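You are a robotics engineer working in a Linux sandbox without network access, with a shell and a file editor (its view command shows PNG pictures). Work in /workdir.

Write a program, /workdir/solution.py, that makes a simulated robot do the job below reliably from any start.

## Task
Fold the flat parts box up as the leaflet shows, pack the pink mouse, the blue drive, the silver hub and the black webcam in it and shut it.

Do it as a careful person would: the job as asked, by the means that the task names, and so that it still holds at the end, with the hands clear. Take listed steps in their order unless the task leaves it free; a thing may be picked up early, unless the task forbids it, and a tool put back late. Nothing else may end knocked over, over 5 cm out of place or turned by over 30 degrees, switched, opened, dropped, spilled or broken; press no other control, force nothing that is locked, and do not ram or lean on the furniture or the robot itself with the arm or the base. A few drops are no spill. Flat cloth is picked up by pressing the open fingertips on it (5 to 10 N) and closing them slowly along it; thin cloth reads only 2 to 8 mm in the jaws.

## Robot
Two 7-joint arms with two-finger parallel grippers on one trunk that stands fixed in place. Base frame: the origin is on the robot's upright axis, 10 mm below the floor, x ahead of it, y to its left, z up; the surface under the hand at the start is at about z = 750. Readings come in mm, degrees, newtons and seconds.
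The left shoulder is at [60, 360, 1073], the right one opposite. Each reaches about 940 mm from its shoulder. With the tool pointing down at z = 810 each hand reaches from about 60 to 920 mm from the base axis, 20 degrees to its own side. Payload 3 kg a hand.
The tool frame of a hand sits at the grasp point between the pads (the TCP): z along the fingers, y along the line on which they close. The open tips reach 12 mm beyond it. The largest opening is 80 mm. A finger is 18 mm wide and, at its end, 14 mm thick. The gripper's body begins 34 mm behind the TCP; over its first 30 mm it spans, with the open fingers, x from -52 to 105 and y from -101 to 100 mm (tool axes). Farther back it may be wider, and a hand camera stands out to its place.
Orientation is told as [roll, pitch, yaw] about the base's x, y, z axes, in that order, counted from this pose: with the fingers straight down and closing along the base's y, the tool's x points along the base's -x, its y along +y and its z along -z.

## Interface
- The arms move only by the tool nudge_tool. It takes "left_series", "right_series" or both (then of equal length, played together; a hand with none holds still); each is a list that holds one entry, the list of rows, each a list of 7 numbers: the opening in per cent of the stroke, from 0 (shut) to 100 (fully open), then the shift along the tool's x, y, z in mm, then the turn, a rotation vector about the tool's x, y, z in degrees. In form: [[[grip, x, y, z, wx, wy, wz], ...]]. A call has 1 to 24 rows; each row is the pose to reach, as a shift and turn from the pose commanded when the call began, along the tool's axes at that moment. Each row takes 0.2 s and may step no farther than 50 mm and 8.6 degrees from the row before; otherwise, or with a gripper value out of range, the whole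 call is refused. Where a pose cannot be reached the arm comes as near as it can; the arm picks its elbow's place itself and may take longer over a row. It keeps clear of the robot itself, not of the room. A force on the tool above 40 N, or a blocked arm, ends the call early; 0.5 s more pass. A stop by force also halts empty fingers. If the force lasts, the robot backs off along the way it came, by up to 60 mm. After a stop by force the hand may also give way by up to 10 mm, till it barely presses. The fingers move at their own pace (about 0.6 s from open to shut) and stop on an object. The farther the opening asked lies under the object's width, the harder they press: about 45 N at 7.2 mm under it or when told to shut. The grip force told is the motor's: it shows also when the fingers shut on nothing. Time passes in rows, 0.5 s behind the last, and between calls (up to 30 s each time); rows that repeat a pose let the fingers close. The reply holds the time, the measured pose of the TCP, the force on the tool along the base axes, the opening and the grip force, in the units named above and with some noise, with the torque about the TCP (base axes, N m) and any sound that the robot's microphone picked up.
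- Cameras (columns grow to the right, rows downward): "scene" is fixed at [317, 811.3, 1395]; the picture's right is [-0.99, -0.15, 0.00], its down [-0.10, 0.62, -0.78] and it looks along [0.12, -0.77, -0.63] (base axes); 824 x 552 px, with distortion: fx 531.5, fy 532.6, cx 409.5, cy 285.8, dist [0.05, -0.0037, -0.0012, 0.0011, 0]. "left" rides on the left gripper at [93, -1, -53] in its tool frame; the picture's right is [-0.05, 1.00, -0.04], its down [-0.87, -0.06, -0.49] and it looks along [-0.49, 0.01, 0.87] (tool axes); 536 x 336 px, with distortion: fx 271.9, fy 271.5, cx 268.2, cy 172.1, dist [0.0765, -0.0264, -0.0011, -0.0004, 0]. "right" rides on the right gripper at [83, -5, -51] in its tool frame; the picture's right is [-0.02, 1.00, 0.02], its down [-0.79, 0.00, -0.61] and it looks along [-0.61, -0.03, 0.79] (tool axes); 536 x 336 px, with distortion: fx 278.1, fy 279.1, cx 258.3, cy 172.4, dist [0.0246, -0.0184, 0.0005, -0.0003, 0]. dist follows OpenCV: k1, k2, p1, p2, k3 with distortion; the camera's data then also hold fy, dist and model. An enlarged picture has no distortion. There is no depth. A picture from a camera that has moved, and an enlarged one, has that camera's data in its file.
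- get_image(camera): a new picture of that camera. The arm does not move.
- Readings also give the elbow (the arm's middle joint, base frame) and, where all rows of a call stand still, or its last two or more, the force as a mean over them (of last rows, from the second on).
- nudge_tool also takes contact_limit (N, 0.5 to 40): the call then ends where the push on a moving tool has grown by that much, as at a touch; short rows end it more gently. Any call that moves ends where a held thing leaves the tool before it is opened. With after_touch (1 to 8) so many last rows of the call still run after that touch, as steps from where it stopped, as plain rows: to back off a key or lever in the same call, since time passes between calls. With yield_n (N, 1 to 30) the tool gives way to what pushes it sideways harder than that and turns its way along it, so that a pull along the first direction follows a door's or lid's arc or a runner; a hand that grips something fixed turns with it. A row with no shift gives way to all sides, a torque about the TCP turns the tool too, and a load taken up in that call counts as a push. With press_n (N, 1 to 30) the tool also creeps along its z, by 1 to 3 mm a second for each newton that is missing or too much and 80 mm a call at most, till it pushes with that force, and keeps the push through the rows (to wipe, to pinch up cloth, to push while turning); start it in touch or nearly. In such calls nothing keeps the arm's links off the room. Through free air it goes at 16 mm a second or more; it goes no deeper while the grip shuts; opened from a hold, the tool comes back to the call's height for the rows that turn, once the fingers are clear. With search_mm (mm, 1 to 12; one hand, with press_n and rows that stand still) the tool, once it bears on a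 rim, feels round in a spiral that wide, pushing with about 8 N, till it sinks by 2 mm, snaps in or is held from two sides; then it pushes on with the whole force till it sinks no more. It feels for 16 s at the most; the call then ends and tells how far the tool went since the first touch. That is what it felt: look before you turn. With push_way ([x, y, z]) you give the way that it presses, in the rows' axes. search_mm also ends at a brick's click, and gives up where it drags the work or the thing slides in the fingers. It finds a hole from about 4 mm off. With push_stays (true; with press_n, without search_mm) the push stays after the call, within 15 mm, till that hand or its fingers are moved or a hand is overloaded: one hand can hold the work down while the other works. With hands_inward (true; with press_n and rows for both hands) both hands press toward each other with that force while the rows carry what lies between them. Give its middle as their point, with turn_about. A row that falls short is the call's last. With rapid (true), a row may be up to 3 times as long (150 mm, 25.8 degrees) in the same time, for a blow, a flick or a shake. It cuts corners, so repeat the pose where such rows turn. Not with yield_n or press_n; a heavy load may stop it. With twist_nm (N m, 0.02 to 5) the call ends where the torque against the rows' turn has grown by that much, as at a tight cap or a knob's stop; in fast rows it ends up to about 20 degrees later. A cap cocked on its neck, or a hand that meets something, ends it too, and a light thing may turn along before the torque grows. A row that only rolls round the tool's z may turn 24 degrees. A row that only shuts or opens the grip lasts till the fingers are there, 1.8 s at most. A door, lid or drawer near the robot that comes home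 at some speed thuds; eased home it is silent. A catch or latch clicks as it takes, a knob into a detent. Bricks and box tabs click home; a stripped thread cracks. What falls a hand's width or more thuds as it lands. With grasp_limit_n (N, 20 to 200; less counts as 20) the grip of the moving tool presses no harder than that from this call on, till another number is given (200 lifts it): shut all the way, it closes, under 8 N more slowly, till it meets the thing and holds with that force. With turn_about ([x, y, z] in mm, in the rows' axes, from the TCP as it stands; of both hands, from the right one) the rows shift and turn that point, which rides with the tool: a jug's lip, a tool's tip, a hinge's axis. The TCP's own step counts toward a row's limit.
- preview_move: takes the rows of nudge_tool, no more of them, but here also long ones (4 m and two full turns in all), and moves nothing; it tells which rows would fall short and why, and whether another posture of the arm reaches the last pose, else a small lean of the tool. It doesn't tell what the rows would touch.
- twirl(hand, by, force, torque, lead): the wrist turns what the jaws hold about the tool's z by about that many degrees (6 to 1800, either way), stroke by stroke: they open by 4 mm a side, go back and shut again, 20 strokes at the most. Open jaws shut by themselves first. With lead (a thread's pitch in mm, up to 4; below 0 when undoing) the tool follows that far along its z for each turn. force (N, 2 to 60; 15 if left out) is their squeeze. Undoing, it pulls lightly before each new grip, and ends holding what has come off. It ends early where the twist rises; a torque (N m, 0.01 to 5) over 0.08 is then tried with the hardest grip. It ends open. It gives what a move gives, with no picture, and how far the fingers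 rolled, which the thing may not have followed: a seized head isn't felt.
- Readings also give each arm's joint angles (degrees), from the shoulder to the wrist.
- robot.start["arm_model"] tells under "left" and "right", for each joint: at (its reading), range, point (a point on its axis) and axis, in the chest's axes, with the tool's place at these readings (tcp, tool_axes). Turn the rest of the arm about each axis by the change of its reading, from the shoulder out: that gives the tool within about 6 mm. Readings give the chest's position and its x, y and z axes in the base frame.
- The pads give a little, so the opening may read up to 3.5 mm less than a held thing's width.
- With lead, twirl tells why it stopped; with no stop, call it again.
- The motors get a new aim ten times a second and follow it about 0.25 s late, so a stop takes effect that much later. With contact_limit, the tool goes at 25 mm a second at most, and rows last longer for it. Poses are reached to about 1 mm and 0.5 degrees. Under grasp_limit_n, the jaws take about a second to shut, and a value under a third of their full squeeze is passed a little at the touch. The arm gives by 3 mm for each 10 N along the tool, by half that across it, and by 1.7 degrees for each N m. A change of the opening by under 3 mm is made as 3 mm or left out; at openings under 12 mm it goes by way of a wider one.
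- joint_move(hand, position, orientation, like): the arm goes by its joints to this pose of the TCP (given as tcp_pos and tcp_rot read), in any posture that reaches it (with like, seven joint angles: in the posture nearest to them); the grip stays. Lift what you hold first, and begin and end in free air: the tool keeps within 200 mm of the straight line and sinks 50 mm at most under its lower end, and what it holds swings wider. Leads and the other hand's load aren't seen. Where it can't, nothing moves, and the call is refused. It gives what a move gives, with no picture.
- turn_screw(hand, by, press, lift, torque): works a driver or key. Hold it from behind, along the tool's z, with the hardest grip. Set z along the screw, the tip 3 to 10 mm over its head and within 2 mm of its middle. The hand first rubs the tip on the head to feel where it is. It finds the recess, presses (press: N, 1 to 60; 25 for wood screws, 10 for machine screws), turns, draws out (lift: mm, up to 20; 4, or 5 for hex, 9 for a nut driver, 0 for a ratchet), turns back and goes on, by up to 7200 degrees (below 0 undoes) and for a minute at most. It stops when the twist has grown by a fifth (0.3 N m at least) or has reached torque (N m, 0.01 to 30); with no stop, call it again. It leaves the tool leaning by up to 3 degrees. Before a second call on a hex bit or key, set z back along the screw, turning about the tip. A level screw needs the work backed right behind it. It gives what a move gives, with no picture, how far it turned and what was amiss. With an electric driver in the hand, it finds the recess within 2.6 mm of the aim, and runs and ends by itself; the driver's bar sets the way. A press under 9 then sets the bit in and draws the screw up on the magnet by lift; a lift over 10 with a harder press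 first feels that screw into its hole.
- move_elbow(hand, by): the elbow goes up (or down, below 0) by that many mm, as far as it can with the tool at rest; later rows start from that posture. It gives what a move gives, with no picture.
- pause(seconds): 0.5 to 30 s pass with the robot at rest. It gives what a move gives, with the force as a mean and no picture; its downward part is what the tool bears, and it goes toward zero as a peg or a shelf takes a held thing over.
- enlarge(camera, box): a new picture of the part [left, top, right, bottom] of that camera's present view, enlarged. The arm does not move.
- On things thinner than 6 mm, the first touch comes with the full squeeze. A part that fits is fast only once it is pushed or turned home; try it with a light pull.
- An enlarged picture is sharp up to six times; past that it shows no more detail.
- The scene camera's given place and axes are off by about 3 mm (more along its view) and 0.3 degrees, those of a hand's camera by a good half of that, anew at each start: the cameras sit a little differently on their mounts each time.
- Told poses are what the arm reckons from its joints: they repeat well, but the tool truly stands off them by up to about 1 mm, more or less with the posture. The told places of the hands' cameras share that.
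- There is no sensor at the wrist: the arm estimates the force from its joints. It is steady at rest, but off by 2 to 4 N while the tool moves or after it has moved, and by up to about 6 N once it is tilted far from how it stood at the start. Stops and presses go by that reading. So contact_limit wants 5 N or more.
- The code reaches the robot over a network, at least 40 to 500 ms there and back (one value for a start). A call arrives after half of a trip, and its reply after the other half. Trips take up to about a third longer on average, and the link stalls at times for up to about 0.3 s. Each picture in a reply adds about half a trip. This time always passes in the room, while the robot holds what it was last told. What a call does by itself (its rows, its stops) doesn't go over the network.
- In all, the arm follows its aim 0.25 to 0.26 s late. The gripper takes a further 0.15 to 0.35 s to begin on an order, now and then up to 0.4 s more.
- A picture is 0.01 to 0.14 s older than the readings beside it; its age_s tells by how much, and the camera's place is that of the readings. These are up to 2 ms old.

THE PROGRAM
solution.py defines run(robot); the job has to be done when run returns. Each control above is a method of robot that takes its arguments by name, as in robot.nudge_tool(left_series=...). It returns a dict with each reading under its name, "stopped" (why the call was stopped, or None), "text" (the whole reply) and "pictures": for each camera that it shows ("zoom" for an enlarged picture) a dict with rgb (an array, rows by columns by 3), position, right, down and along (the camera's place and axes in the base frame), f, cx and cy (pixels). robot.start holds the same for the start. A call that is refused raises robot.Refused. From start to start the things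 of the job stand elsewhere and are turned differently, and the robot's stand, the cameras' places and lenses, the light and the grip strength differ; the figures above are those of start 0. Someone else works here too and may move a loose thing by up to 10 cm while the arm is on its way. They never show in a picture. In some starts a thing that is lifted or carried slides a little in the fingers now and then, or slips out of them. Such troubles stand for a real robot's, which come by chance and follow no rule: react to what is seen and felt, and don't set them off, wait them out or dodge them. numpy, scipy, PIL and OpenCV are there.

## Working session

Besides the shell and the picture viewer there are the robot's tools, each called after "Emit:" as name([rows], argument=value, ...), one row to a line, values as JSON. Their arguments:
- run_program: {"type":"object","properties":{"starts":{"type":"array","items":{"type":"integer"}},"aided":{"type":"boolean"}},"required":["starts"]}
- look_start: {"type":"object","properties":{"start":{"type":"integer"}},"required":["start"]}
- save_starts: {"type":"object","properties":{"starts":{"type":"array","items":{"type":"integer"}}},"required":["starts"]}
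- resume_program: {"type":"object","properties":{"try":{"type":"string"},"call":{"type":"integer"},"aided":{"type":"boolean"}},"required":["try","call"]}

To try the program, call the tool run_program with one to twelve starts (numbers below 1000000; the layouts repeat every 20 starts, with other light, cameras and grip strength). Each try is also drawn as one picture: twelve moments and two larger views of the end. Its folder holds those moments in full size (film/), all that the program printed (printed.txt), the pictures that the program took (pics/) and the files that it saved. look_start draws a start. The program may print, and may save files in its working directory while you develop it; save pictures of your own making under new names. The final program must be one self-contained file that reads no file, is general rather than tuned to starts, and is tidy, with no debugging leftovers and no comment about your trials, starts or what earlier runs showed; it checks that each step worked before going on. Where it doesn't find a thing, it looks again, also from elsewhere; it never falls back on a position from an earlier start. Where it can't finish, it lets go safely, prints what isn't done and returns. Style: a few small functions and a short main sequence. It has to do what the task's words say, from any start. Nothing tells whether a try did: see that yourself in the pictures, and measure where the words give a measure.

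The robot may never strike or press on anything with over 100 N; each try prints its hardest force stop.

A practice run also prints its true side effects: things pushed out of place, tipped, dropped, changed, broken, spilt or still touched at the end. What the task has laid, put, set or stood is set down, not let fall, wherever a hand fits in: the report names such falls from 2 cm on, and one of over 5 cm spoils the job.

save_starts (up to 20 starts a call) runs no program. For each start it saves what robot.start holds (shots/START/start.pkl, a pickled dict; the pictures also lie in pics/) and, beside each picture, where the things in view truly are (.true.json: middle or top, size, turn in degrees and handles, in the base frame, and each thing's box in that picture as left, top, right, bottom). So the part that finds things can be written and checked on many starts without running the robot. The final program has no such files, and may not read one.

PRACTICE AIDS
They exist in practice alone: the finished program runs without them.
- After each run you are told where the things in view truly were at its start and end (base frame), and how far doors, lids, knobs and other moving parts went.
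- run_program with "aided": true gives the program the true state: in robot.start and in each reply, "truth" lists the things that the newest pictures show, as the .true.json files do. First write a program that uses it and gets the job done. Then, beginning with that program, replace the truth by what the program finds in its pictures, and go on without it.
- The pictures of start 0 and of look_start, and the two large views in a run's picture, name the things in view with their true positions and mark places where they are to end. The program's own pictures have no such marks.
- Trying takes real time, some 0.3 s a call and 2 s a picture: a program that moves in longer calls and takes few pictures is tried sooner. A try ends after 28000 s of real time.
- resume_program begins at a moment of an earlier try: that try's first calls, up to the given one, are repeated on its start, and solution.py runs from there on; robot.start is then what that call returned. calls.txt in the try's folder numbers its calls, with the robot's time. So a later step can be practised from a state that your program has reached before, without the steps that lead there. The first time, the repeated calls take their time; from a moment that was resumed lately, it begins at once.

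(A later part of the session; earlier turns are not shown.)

```bash
cd /workdir && wc -l src/*.py && cat src/10_geometry.py src/20_blank.py src/30_arm.py
```

```text
  129 src/10_geometry.py
   72 src/20_blank.py
  172 src/30_arm.py
  191 src/40_plan.py
  211 src/45_sight.py
   50 src/46_things.py
  158 src/50_look.py
  137 src/60_crease.py
  284 src/62_tray.py
  112 src/70_pack.py
   63 src/80_shut.py
   24 src/90_job.py
 1603 total
"""Fold the flat parts box, pack the four things in it and shut it.

Lengths are in mm and angles in degrees. The box frame has its origin on the table under the
middle of the box's floor, y toward the lid and z up.
"""
from collections import namedtuple
from contextlib import suppress
from functools import cached_property
from itertools import cycle, islice, product, tee

import cv2
import numpy as np
from scipy import ndimage
from scipy.optimize import least_squares
from scipy.spatial.distance import cdist
from scipy.spatial.transform import Rotation


class Trouble(Exception):
    """A step did not work out."""


class Slip(Trouble):
    """Something slid out of the fingers."""


# ---------------------------------------------------------------- geometry

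def vec(*values):
    return np.array(values, float)


X, Y, UP = np.eye(3)
TOOL_DOWN = np.diag([-1.0, 1.0, -1.0])
TIP, FINGER, OPEN = 12.0, 13.0, 80.0  # tips beyond the TCP, their thickness, widest opening
Pose = namedtuple("Pose", "p R gap")


def turn(axis, angle):
    return Rotation.from_rotvec(np.multiply.outer(angle, axis), degrees=True).as_matrix()


def heading(angle):
    return vec(np.cos(np.radians(angle)), np.sin(np.radians(angle)), 0)


def azimuth(v):
    return np.degrees(np.arctan2(v[..., 1], v[..., 0]))


def half_turns_off(angle):
    """The angle, brought between -90 and 90 by half turns."""
    return (angle + 90) % 180 - 90


def norm(v):
    return np.linalg.norm(v, axis=-1)


def along(corners, spacing):
    """Points along the line through the corners."""
    corners = np.asarray(corners, float)
    return np.vstack([np.linspace(a, b, int(norm(b - a) / spacing) + 2)
                      for a, b in zip(corners, corners[1:])])


def square_grid(reach, spacing):
    steps = np.arange(-reach, reach + spacing / 2, spacing)
    return np.dstack(np.meshgrid(steps, steps, 0))


def box_distance(points, low, high):
    """Signed distance of points from an axis-aligned box."""
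    out = np.maximum(np.subtract(low, points), np.subtract(points, high))
    return norm(np.maximum(out, 0)) + np.minimum(out.max(-1), 0)


def tool(camera, lean=0, toward=0):
    """Tool axes: fingers down, camera toward one azimuth, wrist leaning toward another."""
    return turn(heading(toward + 90), lean) @ turn(UP, camera - 180) @ TOOL_DOWN


def tips(point, R, gap, side=None):
    """The pose with the middle of the fingertips at the point or, given a side (an azimuth),
    the gripping edge of the fingertip on that side."""
    y = 0 if side is None else gap / 2 * np.sign(R[:, 1] @ heading(side))
    return Pose(point - R @ vec(0, y, TIP), R, gap)


def tip_of(pose):
    return pose.p + TIP * pose.R[:, 2]


def shifted(pose, by):
    return pose._replace(p=pose.p + by)


def swung(pivot, axis, angle):
    """The frame that is turned about the line through the pivot."""
    return Frame(pivot - turn(axis, angle) @ pivot, R=turn(axis, angle))


class Frame:
    """A place with its axes."""

    def __init__(self, origin, yaw=0.0, R=None):
        self.origin, self.R = np.array(origin, float), turn(UP, yaw) if R is None else R
        self.yaw = azimuth(self.R[:, 0])

    def to_base(self, points):
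        return np.asarray(points, float) @ self.R.T + self.origin

    def to_local(self, points):
        return (np.asarray(points, float) - self.origin) @ self.R

    def place(self, pose):
        return Pose(self.to_base(pose.p), self.R @ pose.R, pose.gap)

    def relative(self, pose):
        return Pose(self.to_local(pose.p), self.R.T @ pose.R, pose.gap)

    def moved(self, x, y, yaw, z=0.0):
        return Frame(self.origin + (x, y, z), self.yaw + yaw)

    def distance(self, other, radius):
        """How far a point that far from the origin lies from its place in the other frame."""
        return norm(other.origin - self.origin) + radius * norm(other.R[:, 0] - self.R[:, 0])


# ---------------------------------------------------------------- the blank

CARD, WALL = 3.0, 45.0  # its thickness, and the height of the box's walls
Panel = namedtuple("Panel", "parent outward hinge outline")


def mirrored(half):
    return half + [(-x, y) for x, y in reversed(half)]


def cut_blank():
    """The panels as they lie flat: parent, azimuth away from it, place of the crease, outline."""
    panels = {
        "floor": Panel(None, 0, 0, mirrored([(101.5, -81.5), (101.5, 81.5)])),
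        "front wall": Panel("floor", -90, 81.5, mirrored([(102.5, -126.5), (102.5, -81.5)])),
        "wall top": Panel("front wall", -90, 126.5, mirrored([(98.5, -133.3), (98.5, -126.5)])),
        "inner wall": Panel("wall top", -90, 133.3, mirrored([(95.5, -175.3), (98.5, -133.3)])),
        "back wall": Panel("floor", 90, 81.5, mirrored([(101, 81.5), (101, 126.5)])),
        "lid": Panel("back wall", 90, 126.5, mirrored([(97.2, 126.5), (97.2, 279.3)])),
        "flap": Panel("lid", 90, 279.3, mirrored([(91.5, 279.3), (80, 315.5)])),
    }
    for side, sign, outward in (("right", 1, 0), ("left", -1, 180)):
        for name, parent, way, hinge, outline in (
            ("side", "floor", outward, 101.5,
             [(101.5, -78.3), (146.5, -78.3), (146.5, 78.3), (101.5, 78.3)]),
            ("back ear", f"{side} side", 90, 78.3,
             [(104, 78.3), (144.5, 78.3), (144.5, 110), (134.5, 130), (104, 130)]),
            ("front ear", f"{side} side", -90, 78.3,
             [(104, -136.5), (134, -136.5), (144, -116), (144, -78.3), (104, -78.3)]),
            ("wing", "lid", outward, 97.2,
             [(97.2, 131.5), (106, 134), (118, 146), (133.2, 172), (133.2, 258), (97.2, 272)]),
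        ):
            panels[f"{side} {name}"] = Panel(parent, way, hinge,
                                             [(sign * x, y) for x, y in outline][::sign])
    return panels


PANELS = cut_blank()
COVER = ("back wall", "lid", "left wing", "right wing", "flap")  # still free once the tray is locked


def folded(name, angles, points=None):
    """Where points of a panel (its outline if none are given) are at these crease angles."""
    points = np.array(PANELS[name].outline if points is None else points, float)
    if points.shape[1] == 2:
        points = np.column_stack([points, np.full(len(points), CARD / 2)])
    while (panel := PANELS[name]).parent:
        pivot = heading(panel.outward) * panel.hinge + UP * CARD / 2
        points = (points - pivot) @ turn(heading(panel.outward - 90), angles.get(name, 0)).T + pivot
        name = panel.parent
    return points


def edges(angles, spacing=12):
    """Points along the edges of all panels."""
    outlines = [folded(name, angles) for name in PANELS]
    return np.vstack([along([*corners, corners[0]], spacing) for corners in outlines])


def standing_edges(angles):
    points = edges(angles)
    return points[points[:, 2] > 2 * CARD]


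def faces(angles):
    """The outlines of both faces of all panels."""
    both = [folded(name, angles, [(*corner, z) for z in (0, CARD) for corner in panel.outline])
            for name, panel in PANELS.items()]
    return [face for corners in both for face in np.split(corners, 2)]



# ---------------------------------------------------------------- the arms

HAND_BOXES = [((-22, -101, -60), (22, 101, -34)), ((-32, -101, -140), (32, 101, -60)),
              ((-52, -40, -80), (-20, 40, -40)), ((20, -12, -95), (80, 12, -55))]
FINGER_BOXES = [((-9, 0, -7), (9, FINGER, TIP)), ((-10, 4, -16), (10, 20, -7)),
                ((-11, 8, -34), (11, 26, -16))]


class Arm:
    """One arm: a model of its links, and the calls that move it. Poses are in the box frame."""

    def __init__(self, cell, name):
        start = cell.robot.start
        self.cell, self.robot, self.name = cell, cell.robot, name
        self.model = {key: np.array(value) for key, value in start["arm_model"][name].items()}
        self.chest = vec(*start["chest position"])
        self.shoulder = self.chest + self.model["point"][0]
        self.sign = self.model["axis"][0][2]
        self.commanded = hand = cell.box.place(self.measured())
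        self.camera = (start["pictures"][name]["position"] - hand.p) @ hand.R
        self.mount = np.zeros(7)  # the camera's error: shift, turn, and pixels lost at an edge
        self.white = None         # the table's colour in that camera

    @property
    def aim(self):
        return self.cell.box.relative(self.commanded)

    @aim.setter
    def aim(self, pose):
        self.commanded = self.cell.box.place(pose)

    def read(self, key):
        return np.array(self.cell.reply[f"{self.name}_{key}"], float)

    def measured(self):
        R = Rotation.from_euler("xyz", self.read("tcp_rot"), degrees=True).as_matrix() @ TOOL_DOWN
        return self.cell.box.relative(Pose(self.read("tcp_pos"), R, float(self.read("finger_gap"))))

    def force(self):
        return self.read("contact_force") @ self.cell.box.R

    def joints(self):
        return self.read("joint angles")

    def links(self, q):
        """Joint points, joint axes, tool place and tool axes for rows of joint angles."""
        R, shift, points, axes = np.tile(np.eye(3), (len(q), 1, 1)), self.chest, [], []
        model = self.model
        for axis, point, angle in zip(model["axis"], model["point"], (q - model["at"]).T):
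            points.append(R @ point + shift)
            axes.append(R @ axis)
            R = R @ turn(axis, angle)
            shift = points[-1] - R @ point
        return np.array(points), np.array(axes), R @ model["tcp"] + shift, R @ model["tool_axes"].T

    def solve(self, poses, swivel=0.0):
        """Joint angles for the poses, and the degrees to spare before a joint's limit."""
        p, R, _ = map(np.array, zip(*map(self.cell.box.place, poses)))
        q = np.tile(vec(0, 15, 0, 120, 0, 50, 0), (len(p), 1))
        bearing = azimuth(p - 200 * R[:, :, 2] - self.shoulder)
        q[:, 0], q[:, 2] = self.sign * bearing - 0.8 * swivel, swivel
        q[:, 6] = self.sign * (bearing - azimuth(R[:, :, 0]) + 180)
        liked = q.copy()
        for pull in [0.6] * 9 + [0] * 3:
            points, axes, at, now = self.links(q)
            error = np.hstack([(p - at) / 300, np.cross(now, R, axis=1).sum(2) / 2])[..., None]
            J = np.dstack([np.cross(axes, at - points) / 300, axes]).transpose(1, 2, 0)
            Jt = J.transpose(0, 2, 1)
            step = np.radians((liked - q) * (0, 0, pull, 0, pull, 0, 0))[..., None]
            step = (step + Jt @ np.linalg.solve(J @ Jt + 1e-4 * np.eye(6), error - J @ step))[..., 0]
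            q += np.degrees(step / np.maximum(1, 2 * np.abs(step).max(1, keepdims=True)))
        q[:, 6] = (q[:, 6] + 225) % 360 - 225
        low, high = self.model["range"].T
        low = np.maximum(low, (-180, -180, -180, 35, -180, -180, -360))  # the elbow stays bent
        spare = np.minimum(q - low, high - q).min(1)
        return q, np.where(norm(error[..., 0]) < 0.003, spare, -90)

    def balls(self, q):
        """The arm as balls (centres, radii): first its foot, last its hand."""
        (_, shoulder, _, elbow, wrist, _, flange), axes, p, R = self.links(np.atleast_2d(q))
        x, y, z = R.transpose(2, 0, 1)
        upper, fore = self.sign * axes[2], self.sign * axes[4]
        balls = [(shoulder - UP * d, r) for d, r in ((290, 90), (200, 68), (120, 64))]
        balls += [(shoulder + axes[1] * d, 62) for d in (-60, 60)]
        balls += [(shoulder + upper * d, 60) for d in (130, 235)]
        balls += [(elbow + axes[3] * d, 58) for d in (-55, 55)]
        balls += [(wrist - fore * d + axes[5] * s, r) for d, s, r in (
            (295, 0, 58), (220, 0, 58), (175, 45, 45), (130, 72, 35), (90, 82, 35), (50, 88, 36),
            (0, 82, 50), (0, 35, 50), (0, -5, 50))]
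        balls += [(flange - z * d, 48) for d in (145, 107, 71, 35)]
        balls += [(p - z * d + y * s, r) for d, r in ((120, 30), (88, 34), (58, 27))
                  for s in (-77, -38, 0, 38, 77)]
        balls += [(p - z * 62 - x * 28 + y * s, 27) for s in (-25, 25)]
        balls += [(p + R @ (self.camera - (3, 0, 8)), 26)]
        return np.stack([ball[0] for ball in balls], 1), vec(*[ball[1] for ball in balls])

    def clearance(self, pose, q, card, things):
        """How far the hand and the forearm stay from points on the card and on things,
        and the fingers from the latter."""
        points = np.vstack([card, things, UP * 1e4])
        local = (points - pose.p) @ pose.R
        boxes = HAND_BOXES + [(self.camera - (22, 18, 26), self.camera + (15, 18, 10))]
        gaps = [box_distance(local, *box).min() for box in boxes]
        local[:, 1] = np.abs(local[:, 1]) - pose.gap / 2
        gaps += [box_distance(local[len(card):], *box).min() for box in FINGER_BOXES]
        centres, radii = self.balls(q)
        return min(*gaps, (cdist(self.cell.box.to_base(points), centres[0]) - radii)[:, :22].min())

    def jump(self, pose, q):
        """Go to the pose by the joints."""
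        p, R, _ = self.cell.box.place(pose)
        angles = Rotation.from_matrix(R @ TOOL_DOWN).as_euler("xyz", degrees=True)
        try:
            self.cell.reply = self.robot.joint_move(hand=self.name, position=p.tolist(),
                                                    orientation=angles.tolist(), like=q.tolist())
        except self.robot.Refused as refusal:
            raise Trouble(f"the {self.name} arm finds no way: {refusal}") from None
        self.aim = pose._replace(gap=self.aim.gap)
        self.check()

    def move(self, *poses, step=30, settle=0, **options):
        """Go through the poses in straight lines, at most step mm a row."""
        path = [self.aim]
        for pose in poses:
            last = path[-1]
            swing = Rotation.from_matrix(last.R.T @ pose.R).as_rotvec(degrees=True)
            count = int(max(norm(pose.p - last.p) / step, norm(swing) / 6)) + 1
            path += [Pose(last.p + (pose.p - last.p) * t, last.R @ turn(swing, t), pose.gap)
                     for t in np.arange(1, count + 1) / count]
        path = path[1:] + path[-1:] * settle
        while path:
            part, path, (p, R, _) = path[:24], path[24:], self.aim
            rows = vec(*[(np.clip(100 * pose.gap / OPEN, 0, 100), *(pose.p - p) @ R,
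                          *Rotation.from_matrix(R.T @ pose.R).as_rotvec(degrees=True)) for pose in part])
            self.cell.reply = self.robot.nudge_tool(**{f"{self.name}_series": [rows.tolist()]}, **options)
            self.aim = part[-1]
            self.check()

    def check(self):
        reply = self.cell.reply
        if reply["stopped"] or "out of reach" in reply["text"]:
            self.sync()
            why = reply["stopped"] or "does not reach"
            raise (Slip if "left the tool" in why else Trouble)(f"the {self.name} arm {why}")

    def sync(self):
        """Take the measured pose as the commanded one; right after a stop and in free air."""
        self.aim = self.measured()._replace(gap=self.aim.gap)

    def grip(self, gap, **options):
        self.move(self.aim._replace(gap=gap), settle=1, **options)

    def lower(self, height, step):
        """Lower the fingertips to that height, or till something is felt."""
        with suppress(Trouble):
            self.move(shifted(self.aim, UP * (height - tip_of(self.aim)[2])), step=step, contact_limit=7)

    def press(self, way, force, *poses, **options):
        """Push that way with that force while going through the poses."""
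        self.move(*poses, press_n=force, push_way=(way @ self.aim.R).tolist(), **options)

    def drag(self, shift):
        """Press on what lies under the fingertips and slide it by that shift."""
        self.press(-UP, 10, settle=6)
        self.press(-UP, 10, shifted(self.aim, shift), step=3)

    def back_off(self, *shifts, step=20):
        """Leave a contact by these shifts, one after the other."""
        self.move(*[shifted(self.aim, by) for by in np.cumsum(shifts, 0)], step=step)
        self.sync()
```

```bash
cd /workdir && cat src/40_plan.py
```

```text
# ---------------------------------------------------------------- keeping clear

LEAFLET_HALF, LEAFLET_HEIGHT, LEAFLET_SLOPE = 210.0, 265.0, 62.0
ARM_MARGIN, LEAFLET_MARGIN, AMPLE = 22.0, 6.0, 20.0
VIEW_HEIGHT = 230.0
SWIVELS = vec(0, -30, 30, -55, 55)

# A way to do something: poses to go through, the card's edges at each of them (or at all of
# them), and what else tells this way from the others.
Way = namedtuple("Way", "arm poses card how", defaults=(None, None))


class Cell:
    """The two arms and what is known about the table."""

    def __init__(self, robot):
        self.robot, self.reply = robot, robot.start
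        self.box = Frame((0, 0, 745))             # the plain table frame until the box is found
        self.angles = dict.fromkeys(PANELS, 0.0)  # how far each panel is folded
        self.leaflet = Frame((1e4, 0, 0))         # the middle of its foot, with x pointing into it
        self.things = {}                          # frames of the loose things
        self.table = None                         # on its near edge, with x pointing into it
        self.arms = self.left, self.right = Arm(self, "left"), Arm(self, "right")

    def other(self, arm):
        return self.right if arm is self.left else self.left


def leaflet_distance(cell, points):
    x, y, z = np.moveaxis(cell.leaflet.to_local(points), -1, 0)
    cos, sin, _ = heading(LEAFLET_SLOPE)
    face = np.maximum.reduce([z * cos - x * sin, z - LEAFLET_HEIGHT, -x])
    beside = np.abs(y) - LEAFLET_HALF
    return np.where(beside > 0, np.hypot(np.maximum(face, 0), beside), face)


def room(cell, arm, q, others):
    """For rows of joint angles, the mm to spare from the leaflet, the table, the arm's own
    foot and the other arm in those postures."""
    (centres, radii), (theirs, their_radii) = arm.balls(q), cell.other(arm).balls(others)
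    apart = np.min([(cdist(centres.reshape(-1, 3), balls) - their_radii).min(1) for balls in theirs], 0)
    spare = [leaflet_distance(cell, centres) - radii - LEAFLET_MARGIN,
             2 * (centres[:, 3:22, 2] - radii[3:22] - cell.box.origin[2]),
             apart.reshape(len(centres), -1) - radii - ARM_MARGIN]
    spare += [norm(centres[:, 15:] - centres[:, [k]]) - radii[15:] - radii[k] - 10 for k in range(5)]
    return np.min([part.min(1) for part in spare], 0)


def travel(cell, arm, pose, swivel=0.0):
    """Take the hand through free air to the pose, by a detour if the direct way is tight."""
    start, end = arm.joints(), arm.solve([pose], swivel)[0][0]
    lowest = cell.box.origin[2] + min(arm.aim.p[2], pose.p[2]) - 12

    def spare_along(a, b):
        t = np.linspace(0, 1, 13)[:, None, None]
        path = (a * (1 - t) + b * t).reshape(-1, 7)
        return np.minimum(room(cell, arm, path, cell.other(arm).joints()),
                          2 * (arm.links(path)[2][:, 2] - lowest)).reshape(13, -1)

    direct = spare_along(start, end)
    enough = min(direct[0, 0], direct[-1, 0], AMPLE) - 3
    if direct.min() < enough:
        detours = [Pose(p + vec(dx, -arm.sign * dy, dz) @ cell.box.R, cell.box.R.T @ R, pose.gap)
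                   for p, R in product((arm.aim.p, pose.p), arm.links(np.linspace(start, end, 5))[3])
                   for dx, dy, dz in product((-80, 0, 80), (0, 70, 160), (20, 110))]
        via, spare = arm.solve(detours)
        spare = np.min([spare_along(start, via).min(0), spare_along(via, end).min(0), 3 * spare], 0)
        best = np.argmax(np.minimum(spare, enough) - (norm(via - start) + norm(via - end)) / 200)
        if max(spare[best], direct.min()) < min(enough, -8):
            raise Trouble(f"the {arm.name} arm has no clear way")
        if spare[best] > direct.min():
            arm.jump(detours[best], via[best])
    arm.jump(pose, end)


def safe_height(cell):
    """The height at which the fingertips pass over the card and see it well."""
    return standing_edges(cell.angles)[:, 2].max(initial=70) + 40


def rise(cell, arm, height=None):
    """Lift the fingertips straight up to a safe height."""
    missing = (height or safe_height(cell)) - tip_of(arm.measured())[2]
    if missing > 3:
        arm.back_off(UP * missing)


def let_go(cell, arm):
    if arm.aim.gap < 32:
        arm.grip(max(32, arm.measured().gap + 8))
    rise(cell, arm)


def withdraw(cell):
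    """Open and lift both hands, whatever they were doing."""
    for arm in cell.arms[::-1]:
        with suppress(Trouble):
            let_go(cell, arm)


def described(step, *arguments):
    return ": ".join([step.__name__.replace("_", " "), *arguments])


def attempt(cell, step, *arguments, tries=5):
    """Do the step; where it goes wrong, take the hands off and begin it again."""
    for remaining in reversed(range(tries)):
        try:
            return step(cell, *arguments)
        except Trouble as trouble:
            print(f"{described(step, *arguments)} failed: {trouble}")
            withdraw(cell)
            if not remaining:
                raise


def overhead(cell, arm, x, y, height):
    """The pose over a place in the base frame, with the camera looking away from the robot."""
    return tips(cell.box.to_local((x, y, cell.box.origin[2] + height)), tool(180 - cell.box.yaw),
                arm.aim.gap)


def parking(cell, arm):
    return overhead(cell, arm, 440, -arm.sign * 520, 280)


def stand_by(cell, arm):
    """Take the arm to its own side, out of the other one's way."""
    if norm(parking(cell, arm).p - arm.aim.p) > 30:
        rise(cell, arm)
        travel(cell, arm, parking(cell, arm))


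def hovering(cell, pose):
    return shifted(pose, UP * max(0, safe_height(cell) - tip_of(pose)[2]))


def upright(pose, height=0):
    """The pose with the fingers straight down over the same point, at least that high."""
    x, y, z = tip_of(pose)
    return tips(vec(x, y, max(z, height)), tool(azimuth(pose.R[:, 0])), pose.gap)


def rate(cell, way, alone, things, helper):
    """How well the arm goes that way (-inf: not at all), with the best swivel of its elbow and
    the pose to begin from."""
    arm, other, above = way.arm, cell.other(way.arm), hovering(cell, way.poses[0])
    others = other.solve([parking(cell, other)])[0] if alone else other.joints()
    path = [upright(above, VIEW_HEIGHT), upright(above)] * alone + [above, *way.poses]
    q, spare = arm.solve(path * len(SWIVELS), np.repeat(SWIVELS, len(path)))
    spare = np.minimum(room(cell, arm, q, others), 3 * (spare - 2)).reshape(len(SWIVELS), -1).min(1)
    q = q.reshape(len(SWIVELS), -1, 7)
    spare = np.minimum(spare.clip(max=AMPLE), 85 - np.abs(np.diff(q, axis=1)).max((1, 2)))
    cards = way.card or [standing_edges(cell.angles)]
    for k in np.flatnonzero(spare > -8):
        spare[k] = min(spare[k], 4 * min(map(arm.clearance, way.poses, q[k, -len(way.poses):],
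                                             cycle(cards), cycle([things]))))
    scores = np.where(spare > -8, spare - np.abs(SWIVELS) / 12, -np.inf)
    if helper:
        scores += room(cell, arm, q[:, -1], other.solve(helper)[0]).clip(max=5)
    return scores.max(), SWIVELS[np.argmax(scores)], path[0]


def reach(cell, ways, alone=True, touching=None, helper=()):
    """Choose one of the ways, of equal ones the first, and take its hand over its first pose.
    Unless the other hand is needed where it is, that one makes room. Helper tells poses that
    the other hand is to take while this one stays at the way's end."""
    things = cell.box.to_local(thing_points(cell, but=touching))
    if touching:
        walls = (standing_edges(cell.angles) + square_grid(4, 8)[:, :, None]).reshape(-1, 3)
        things = np.vstack([things, walls, walls * (1, 1, 0.25)])
    scores, swivels, begins = zip(*[rate(cell, way, alone, things, helper) for way in ways])
    best = int(np.argmax(scores - np.linspace(0, 8, len(ways))))
    if scores[best] == -np.inf:
        raise Trouble("no hand finds room")
    arm = ways[best].arm
    if alone:
        stand_by(cell, cell.other(arm))
    rise(cell, arm)
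    travel(cell, arm, begins[best], swivels[best])
    return ways[best]


def descend(cell, arm, pose, **options):
    """Come down to the pose from over it, with the fingers set before."""
    arm.move(hovering(cell, pose))
    arm.grip(pose.gap)
    arm.move(shifted(pose, UP * 25), step=20, **options)
    arm.move(pose, step=8, **options)
```

```bash
cd /workdir && cat src/45_sight.py src/46_things.py src/50_look.py
```

```text
# ---------------------------------------------------------------- pictures

CARD_BROWN = 0.22
MOUNT_SPREAD = vec(1, 1, 2, 0.12, 0.12, 0.12, 0.5)


class View:
    """A picture of a hand's camera, without distortion, and where it was taken from."""

    def __init__(self, arm):
        picture = arm.robot.get_image(camera=arm.name)["pictures"][arm.name]
        self.arm = arm
        self.K = vec((picture["f"], 0, picture["cx"]),
                     (0, picture.get("fy", picture["f"]), picture["cy"]), (0, 0, 1))
        self.told = Frame(picture["position"],
                          R=vec(picture["right"], picture["down"], picture["along"]).T)
        self.mount(arm.mount)
        rgb, dist = np.float32(picture["rgb"]), np.float32(picture.get("dist", np.zeros(5)))
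        self.colour = np.log(cv2.undistort(cv2.GaussianBlur(rgb, (0, 0), 1), self.K, dist) + 6)
        self.seen = np.uint8(cv2.undistort(np.ones(rgb.shape[:2]), self.K, dist) > 0.99)
        self.mask_robot()
        if arm.white is None:
            arm.white = self.table_colour()

    def mask_robot(self):
        hand, other = self.arm.cell.box.place(self.arm.measured()), self.arm.cell.other(self.arm)
        for sign in (-1, 1):
            finger = [(x, sign * (hand.gap / 2 + y), z) for x in (-14, 14)
                      for y, z in ((-4, 16), (18, 16), (31, -30), (-4, -30))]
            pixels = np.int32(self.project(hand.p + finger @ hand.R.T))
            cv2.fillConvexPoly(self.seen, cv2.convexHull(pixels), 0)
        centres, radii = other.balls(other.joints())
        centres = self.camera.to_local(centres[0])
        grazing = np.sqrt(np.maximum(norm(centres) ** 2 - (radii + 6) ** 2, 1))
        self.seen[(self.rays @ centres.T > grazing).any(2)] = 0

    def table_colour(self):
        table = (650, 0, self.arm.cell.box.origin[2]) + square_grid(220, 5) * (1, 2, 1)
        colours = np.dstack([self.sample(part * self.seen, table) for part in cv2.split(self.colour)])
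        return np.median(colours[(np.ptp(colours, axis=2) < 0.25) & (colours[..., 1] > 4)], 0)

    def mount(self, error):
        """Correct the camera's told place by a shift and a turn along its own axes."""
        self.camera = Frame(self.told.to_base(error[:3]), R=self.told.R @ turn(error[3:6], 1))

    def project(self, points):
        rays = self.camera.to_local(points) @ self.K.T
        return rays[..., :2] / np.maximum(rays[..., 2:], 1)

    def sample(self, layer, points, outside=0):
        rows_columns = np.moveaxis(self.project(points), -1, 0)[::-1]
        return ndimage.map_coordinates(layer, rows_columns, float, order=1, cval=outside)

    @cached_property
    def rays(self):
        """The direction of each pixel in the camera's axes."""
        rays = np.dstack([*np.indices(self.seen.shape)[::-1], np.ones(self.seen.shape)])
        rays = rays @ np.linalg.inv(self.K).T
        return rays / norm(rays)[..., None]

    @cached_property
    def tint(self):
        """Brightness, red over green and green over blue, as logarithms against the table."""
        red, green, blue = np.moveaxis(self.colour - self.arm.white, -1, 0)
        return green, red - green, green - blue

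    @cached_property
    def card(self):
        """1 where the picture shows card, -1 where it shows something else, 0 where nothing."""
        _, reddish, yellowish = self.tint
        brown = reddish + yellowish - 2 * np.maximum(reddish - yellowish - 0.1, 0)
        return np.where(cv2.medianBlur(np.float32(brown), 5) > CARD_BROWN, 1, -1) * self.seen

    @cached_property
    def off_card(self):
        """The signed distance in pixels from the edge of the card."""
        outside, inside = (ndimage.distance_transform_edt(part) for part in (self.card < 1, self.card > -1))
        return cv2.GaussianBlur(outside - inside + self.card / 2, (0, 0), 1)


def covered(eye, outlines, points):
    """Which points lie, seen from the eye, within one of the convex outlines."""
    within = np.zeros(len(points), bool)
    for rays in (corners - eye for corners in outlines):
        walls = np.cross(rays, np.roll(rays, -1, 0))
        within |= ((points - eye) @ walls.T * (walls @ rays.mean(0)) > 0).all(1)
    return within


def silhouette(eye, outlines, spacing):
    """Points on the silhouette of the outlines, as mixtures of their corners, and the ways
    outward from them."""
    corners, mixtures, ways = np.vstack(outlines), [], []
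    for own in np.split(np.eye(len(corners)), np.cumsum(list(map(len, outlines[:-1])))):
        for a, b in zip(own, np.roll(own, -1, 0)):
            edge, spoke = (b - a) @ corners, (a - own.mean(0)) @ corners
            way, count = spoke - edge * (spoke @ edge) / (edge @ edge), int(norm(edge) / spacing) + 1
            mixtures += [a + (b - a) * (k + 0.5) / count for k in range(count)]
            ways += [way / norm(way)] * count
    points, ways = mixtures @ corners, np.array(ways)
    free = ~(covered(eye, outlines, points + 0.2 * ways) | covered(eye, outlines, points + 6 * ways))
    return np.array(mixtures)[free], ways[free]


def search(views, outlines, frame, reach, swing):
    """The place within that reach and swing where the outlines best match the card in view."""
    rims = [silhouette(frame.to_local(view.camera.origin), outlines, 25) for view in views]
    while reach > 4:
        steps, band = np.linspace(-reach, reach, 31 if reach > 40 else 9), np.clip(reach / 2, 4, 14)
        shifts = vec(*product(steps, steps, [0]))
        yaws = np.linspace(-swing, swing, max(7, int(swing / 6) * 2 + 1))
        scores = -np.add.outer(np.abs(yaws) * 3, norm(shifts)) / 1000
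        for (k, yaw), (view, (mixtures, ways)) in product(enumerate(yaws), zip(views, rims)):
            points = mixtures @ np.vstack(outlines)
            inner, outer = (view.sample(view.card, frame.moved(0, 0, yaw).to_base(points + by * ways)
                                        + shifts[:, None]) for by in (-band, band))
            scores[k] += (np.maximum(inner, 0) * np.maximum(-outer, 0) + np.minimum(inner, 0) / 2).sum(1)
        k, n = np.unravel_index(scores.argmax(), scores.shape)
        frame = frame.moved(*shifts[n, :2], yaws[k])
        reach, swing = 1.3 * (steps[1] - steps[0]), 1.3 * (yaws[1] - yaws[0])
    return frame


def misfit(view, outlines, frame):
    """A function that tells, for outlines and a frame near the given ones, by how many pixels
    the points of the silhouette miss the card's edge."""
    def points(shape, place):
        return mixtures @ place.to_base(np.vstack(shape))

    mixtures, _ = silhouette(frame.to_local(view.camera.origin), outlines, 5)
    well_seen = cv2.erode(view.seen, np.ones((13, 13)), borderValue=0)
    mixtures = mixtures[view.sample(well_seen, points(outlines, frame)) > 0.5]
    return lambda *near: view.sample(view.off_card, points(*near), 9) - view.arm.mount[6]


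def locate(views, outlines, frame, reach, swing):
    """The frame nearby that fits best, and the share of the silhouette that then fits."""
    frame = search(views, outlines, frame, reach, swing)
    misses = [misfit(view, outlines, frame) for view in views]
    result = least_squares(
        lambda x: np.concatenate([x / (8, 8, 3), *[miss(outlines, frame.moved(*x)) for miss in misses]]),
        np.zeros(3), loss="cauchy")
    return frame.moved(*result.x), np.sum(np.abs(result.fun[3:]) < 2 + reach / 60) / max(len(result.fun), 60)


def coverage(view, outlines, frame):
    """The pixels of card, less the other pixels, within the outlines."""
    within = np.zeros_like(view.seen)
    for corners in outlines:
        cv2.fillConvexPoly(within, np.int32(8 * view.project(frame.to_base(corners))), 1, shift=3)
    return view.card[within > 0].sum()


def gauge(views, frame, angles, name, candidates):
    """Of these angles for a crease, the one that the pictures speak for."""
    def merit(angle):
        outlines = faces({**angles, name: angle})
        return sum(coverage(view, outlines, frame) for view in views) - 3 * abs(angle - angles[name])

    return max([angles[name], *candidates], key=merit)


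def refine(views, frame, angles, names):
    """The box's frame and those crease angles fitted finely, and the share that then fits."""
    def changed(x):
        return {**angles, **{name: angles[name] + by for name, by in zip(names, x[3:])}}

    def residuals(x):
        outlines = faces(changed(x))
        return np.concatenate([x / spread, *[miss(outlines, frame.moved(*x[:3])) for miss in misses]])

    misses, spread = [misfit(view, faces(angles), frame) for view in views], [8, 8, 3] + [3] * len(names)
    result = least_squares(residuals, np.zeros(len(spread)), loss="cauchy", ftol=1e-3, max_nfev=25)
    return frame.moved(*result.x[:3]), changed(result.x), np.mean(np.abs(result.fun) < 2)


def match_box(views, frame, angles, loose):
    """Fit the box to the views from a place and crease angles that are about right, except for
    those of the loose panels."""
    def fit_from(place, guess):
        for name in free:
            guess[name] = gauge(views, place, guess, name, guess[name] + vec(-14, -8, -3, 3, 8, 14))
        return refine(views, *refine(views, place, guess, free)[:2], free)

    free = [name for name in (COVER if angles["inner wall"] else PANELS) if angles[name] or name in loose]
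    for name in loose:
        every = range(-45 if "ear" in name else 0, 106, 4)
        angles = {**angles, name: gauge(views, frame, angles, name, every)}
    places = frame, search(views, faces(angles), frame, 24, 8)
    return max((fit_from(place, dict(angles)) for place in places), key=lambda fit: fit[2])


def calibrate(cell, views):
    """Fit the flat blank's place and both cameras' mounts to pictures from several sides."""
    blank = faces({})
    misses = [misfit(view, blank, cell.box) for view in views]

    def residuals(x):
        cell.left.mount, cell.right.mount = mounts = x[3:].reshape(2, -1)
        for view in views:
            view.mount(view.arm.mount)
        return np.concatenate([*mounts / MOUNT_SPREAD, *[miss(blank, cell.box.moved(*x[:3])) for miss in misses]])

    x = np.zeros(17)
    for loss in ("soft_l1", "cauchy"):
        x = least_squares(residuals, x, loss=loss, max_nfev=40).x
    if np.mean(np.abs(residuals(x)) < 2) < 0.7:
        raise Trouble("the blank's pictures do not agree")
    cell.box = cell.box.moved(*x[:3])


# ---------------------------------------------------------------- the loose things

# A kind of thing: its usual size, the level at which its looks are matched, how much a pixel is
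# like it, its shape within a window (half sizes), and its place in the box.
Kind = namedtuple("Kind", "size level likeness shape window place")
THINGS = {
    "pink mouse": Kind(
        vec(92, 54, 31), 14, lambda view: 3 * (view.tint[1] - view.tint[2]) - 0.3,
        lambda x, y: np.hypot(x / 46, y / 27) < 1, (58, 39), Frame((-50, -20, CARD), 133)),
    "blue drive": Kind(
        vec(75, 45, 17), 9, lambda view: ndimage.binary_fill_holes(view.tint[1] + view.tint[2] < -0.26),
        lambda x, y: (x < 40) & (y < 24), (52, 35), Frame((-21, 48, CARD), 0)),
    "silver hub": Kind(  # known by its row of four dark ports
        vec(88, 30, 18), 18, lambda view: 1.5 * ndimage.black_tophat(view.colour[..., 0], 15),
        lambda x, y: (x < 36) & (np.abs(x % 19 - 9.5) < 3.5) & (y < 7), (40, 12),
        Frame((56, 24, CARD), 117)),
    "black webcam": Kind(
        vec(72, 31, 26), 13, lambda view: -2 * (view.colour - view.arm.white).max(2) - 0.9,
        lambda x, y: (x < 39) & (y < 16), (54, 32), Frame((21, -25, CARD), 134)),
}
LIKE_ENOUGH = 0.75


def thing_points(cell, but=None):
    """Points on the tops of the loose things."""
    grid = square_grid(1, 0.25) * 0.54 + 1.08 * UP
    tops = [frame.to_base(grid * THINGS[name].size) for name, frame in cell.things.items() if name != but]
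    return np.reshape(tops, (-1, 3))


def spot(view, name, around, reach):
    """How well the thing matches the picture within that reach of a point, and where it does."""
    kind, grid, patch = THINGS[name], around + square_grid(reach + 60, 2), square_grid(60, 2)
    likeness = view.sample(np.clip(kind.likeness(view), 0.0, 1.0) * (view.card < 0), grid + UP * kind.level)
    blobs, _ = ndimage.label(likeness > 0.3)
    too_long = [False] + [max(blobs[part].shape) > 75 for part in ndimage.find_objects(blobs)]
    likeness[np.array(too_long)[blobs]] = 0
    ripple = np.indices(likeness.shape).sum(0) % 2 * 0.06  # keeps faint marks from matching
    picture, best = np.float32(ndimage.gaussian_filter(likeness, 1) + ripple), (0, None)
    for yaw in range(0, 180, 3):
        x, y, _ = np.moveaxis(np.abs(Frame((0, 0, 0), yaw).to_local(patch)), -1, 0)
        window = np.float32((x < kind.window[0]) & (y < kind.window[1]))
        pattern = ndimage.gaussian_filter(np.float32(kind.shape(x, y)), 1.2)
        scores = cv2.matchTemplate(picture, pattern, cv2.TM_CCOEFF_NORMED, mask=window)
        _, score, _, (column, row) = cv2.minMaxLoc(scores)
        if score > best[0]:
            best = score, Frame(grid[row + len(patch) // 2, column + len(patch) // 2], yaw)
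    return best


# ---------------------------------------------------------------- looking

LOOKOUTS = [(350, -200), (350, 200), (560, -150), (560, 200), (400, -20), (420, -380)]
LOOKOUT_HEIGHT = 330
LEAFLET_DRAWINGS = [  # its brown drawings, as (along the foot, up the slope)
    [(156, 45), (104, 89), (44, 60), (98, 17)], [(-75, 80), (-128, 80), (-128, 17), (-75, 17)],
    [(-106, 135), (-147, 170), (-198, 147), (-157, 114)]]


def lookouts(cell):
    """Pictures of the table from one place after another."""
    for x, y in LOOKOUTS:
        arm = cell.left if y > 0 else cell.right
        reach(cell, [Way(arm, [overhead(cell, arm, x, y, LOOKOUT_HEIGHT)])])
        yield View(arm)


def find_outlines(name, views, outlines, guess, swing):
    """Look for the outlines in more and more of the views."""
    seen = [next(views)]
    for view in views:
        seen.append(view)
        frame, share = locate(seen, outlines, guess, 260, swing)
        if share > 0.5:
            return frame
    raise Trouble(f"the {name} is nowhere to be seen")


def find_box(cell, views):
    guess = Frame((540, 150, cell.box.origin[2]))
    cell.box = find_outlines("box", views, faces(cell.angles), guess, 90)


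def find_leaflet(cell, views):
    cos, sin, _ = heading(LEAFLET_SLOPE)
    drawings = [vec(*[(up * cos, y, up * sin) for y, up in corners]) for corners in LEAFLET_DRAWINGS]
    cell.leaflet = find_outlines("leaflet", views, drawings, Frame((780, 100, cell.box.origin[2])), 40)


def find_thing(cell, name, views):
    for view in views:
        score, frame = spot(view, name, vec(580, 0, cell.box.origin[2]), 420)
        if score > LIKE_ENOUGH and leaflet_distance(cell, frame.origin + UP * 20) > 0:
            cell.things[name] = frame
            return
    raise Trouble(f"the {name} is nowhere to be seen")


def track(cell, name, views):
    """Find the thing again in the views; failing that, from elsewhere. Tells whether they show it."""
    last = cell.things[name]
    for view in views:
        score, frame = spot(view, name, last.origin, 120)
        if score > LIKE_ENOUGH:
            cell.things[name] = Frame(frame.origin, last.yaw + half_turns_off(frame.yaw - last.yaw))
            return True
    find_thing(cell, name, lookouts(cell))
    return False


def find_table_edge(cell, views):
    """The line on the robot's side of the box that has table on one side and not on the other."""
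    def tints(view, points):
        return np.dstack([view.sample(np.where(view.seen, part, np.nan), points, np.nan)
                          for part in view.tint]) / (0.25, 0.06, 0.06)

    def scores(yaw):
        lines = middles[:, None] + np.outer(np.arange(-450, 450, 8), heading(yaw + 90))
        for view in views:
            inner, outer = (np.mean([tints(view, lines + side * by * heading(yaw)) for by in (4, 8)], 0)
                            for side in (1, -1))
            telling = (norm(inner) < 1.3) & (outer[..., 1:].sum(2) < 4)
            yield np.where(telling, np.clip(norm(inner - outer) - 0.4, 0, 0.6), 0).sum(1)

    middles = cell.box.origin - np.outer(np.arange(80, cell.box.origin[0] - 230, 4), X)
    yaws = np.arange(-24, 25)
    k, n = np.unravel_index(np.argmax([sum(scores(yaw)) for yaw in yaws]), (len(yaws), len(middles)))
    cell.table = Frame(middles[n], yaws[k])


def feel_table(cell):
    """Find the table's height by touching the blank."""
    arm, (near,), *_ = reach(cell, [Way(cell.left, [tips(UP * 24, tool(camera), 40)])
                                    for camera in (90, 180)])
    arm.move(near, step=20)
    arm.lower(-14, step=1.7)
    arm.press(-UP, 9, settle=15)
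    if arm.force()[2] < 5:
        raise Trouble("the table is not to be felt")
    cell.box = cell.box.moved(0, 0, 0, tip_of(arm.measured())[2] - CARD)


def views_of_blank(cell):
    for arm, middle, cameras in ((cell.left, (0, 60, 230), (0, 90, 180, -90)),
                                 (cell.right, (0, -20, 230), (180, -90, 0))):
        for camera in cameras:
            with suppress(Trouble):
                reach(cell, [Way(arm, [tips(middle + back * heading(camera), tool(camera), OPEN)])
                             for back in (80, 0)])
                yield View(arm)


def survey(cell):
    """Find the blank, the leaflet and the things."""
    for arm in cell.arms:
        rise(cell, arm, LOOKOUT_HEIGHT)
    views = iter(tee(lookouts(cell), 5 + len(THINGS)))
    find_box(cell, next(views))
    find_leaflet(cell, next(views))
    feel_table(cell)
    find_box(cell, next(views))
    find_leaflet(cell, next(views))
    around = [*islice(next(views), 2), *views_of_blank(cell)]
    calibrate(cell, around)
    find_table_edge(cell, around)
    for name in THINGS:
        find_thing(cell, name, next(views))


def views_over(cell, way):
    """Pictures from high over the way's first pose, where the hand is, and from nearer to it."""
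    high = View(way.arm)
    way.arm.move(upright(hovering(cell, way.poses[0])), settle=1)
    return [View(way.arm), high]


def look(cell, views, *loose):
    """Find the box again in the views, with its crease angles; failing that, from elsewhere.
    Tells whether it is about where it was expected."""
    expected = cell.box
    frame, angles, share = match_box(views, expected, cell.angles, loose)
    if share < 0.55:
        find_box(cell, lookouts(cell))
        return False
    cell.box, cell.angles = frame, angles
    return expected.distance(frame, 150) < 20


def approach(cell, ways, *loose, helper=()):
    """Like reach, with a look at the box from over the first pose."""
    for _ in range(4):
        way = reach(cell, ways, helper=helper)
        if look(cell, views_over(cell, way), *loose):
            return way
    raise Trouble("the box is not where it seemed")


def confirm(cell, arm, name, least):
    """See that the panel stays folded by at least that angle."""
    panel = PANELS[name]
    middle = folded(name, cell.angles).mean(0) * (1, 1, 0) + UP * safe_height(cell)
    ways = [Way(hand, [tips(middle, tool(panel.outward + by), OPEN)])
            for hand, by in product((arm, cell.other(arm)), (90, -90))]
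    approach(cell, ways, name)
    if cell.angles[name] < least:
        raise Trouble(f"the {name} springs back")
```

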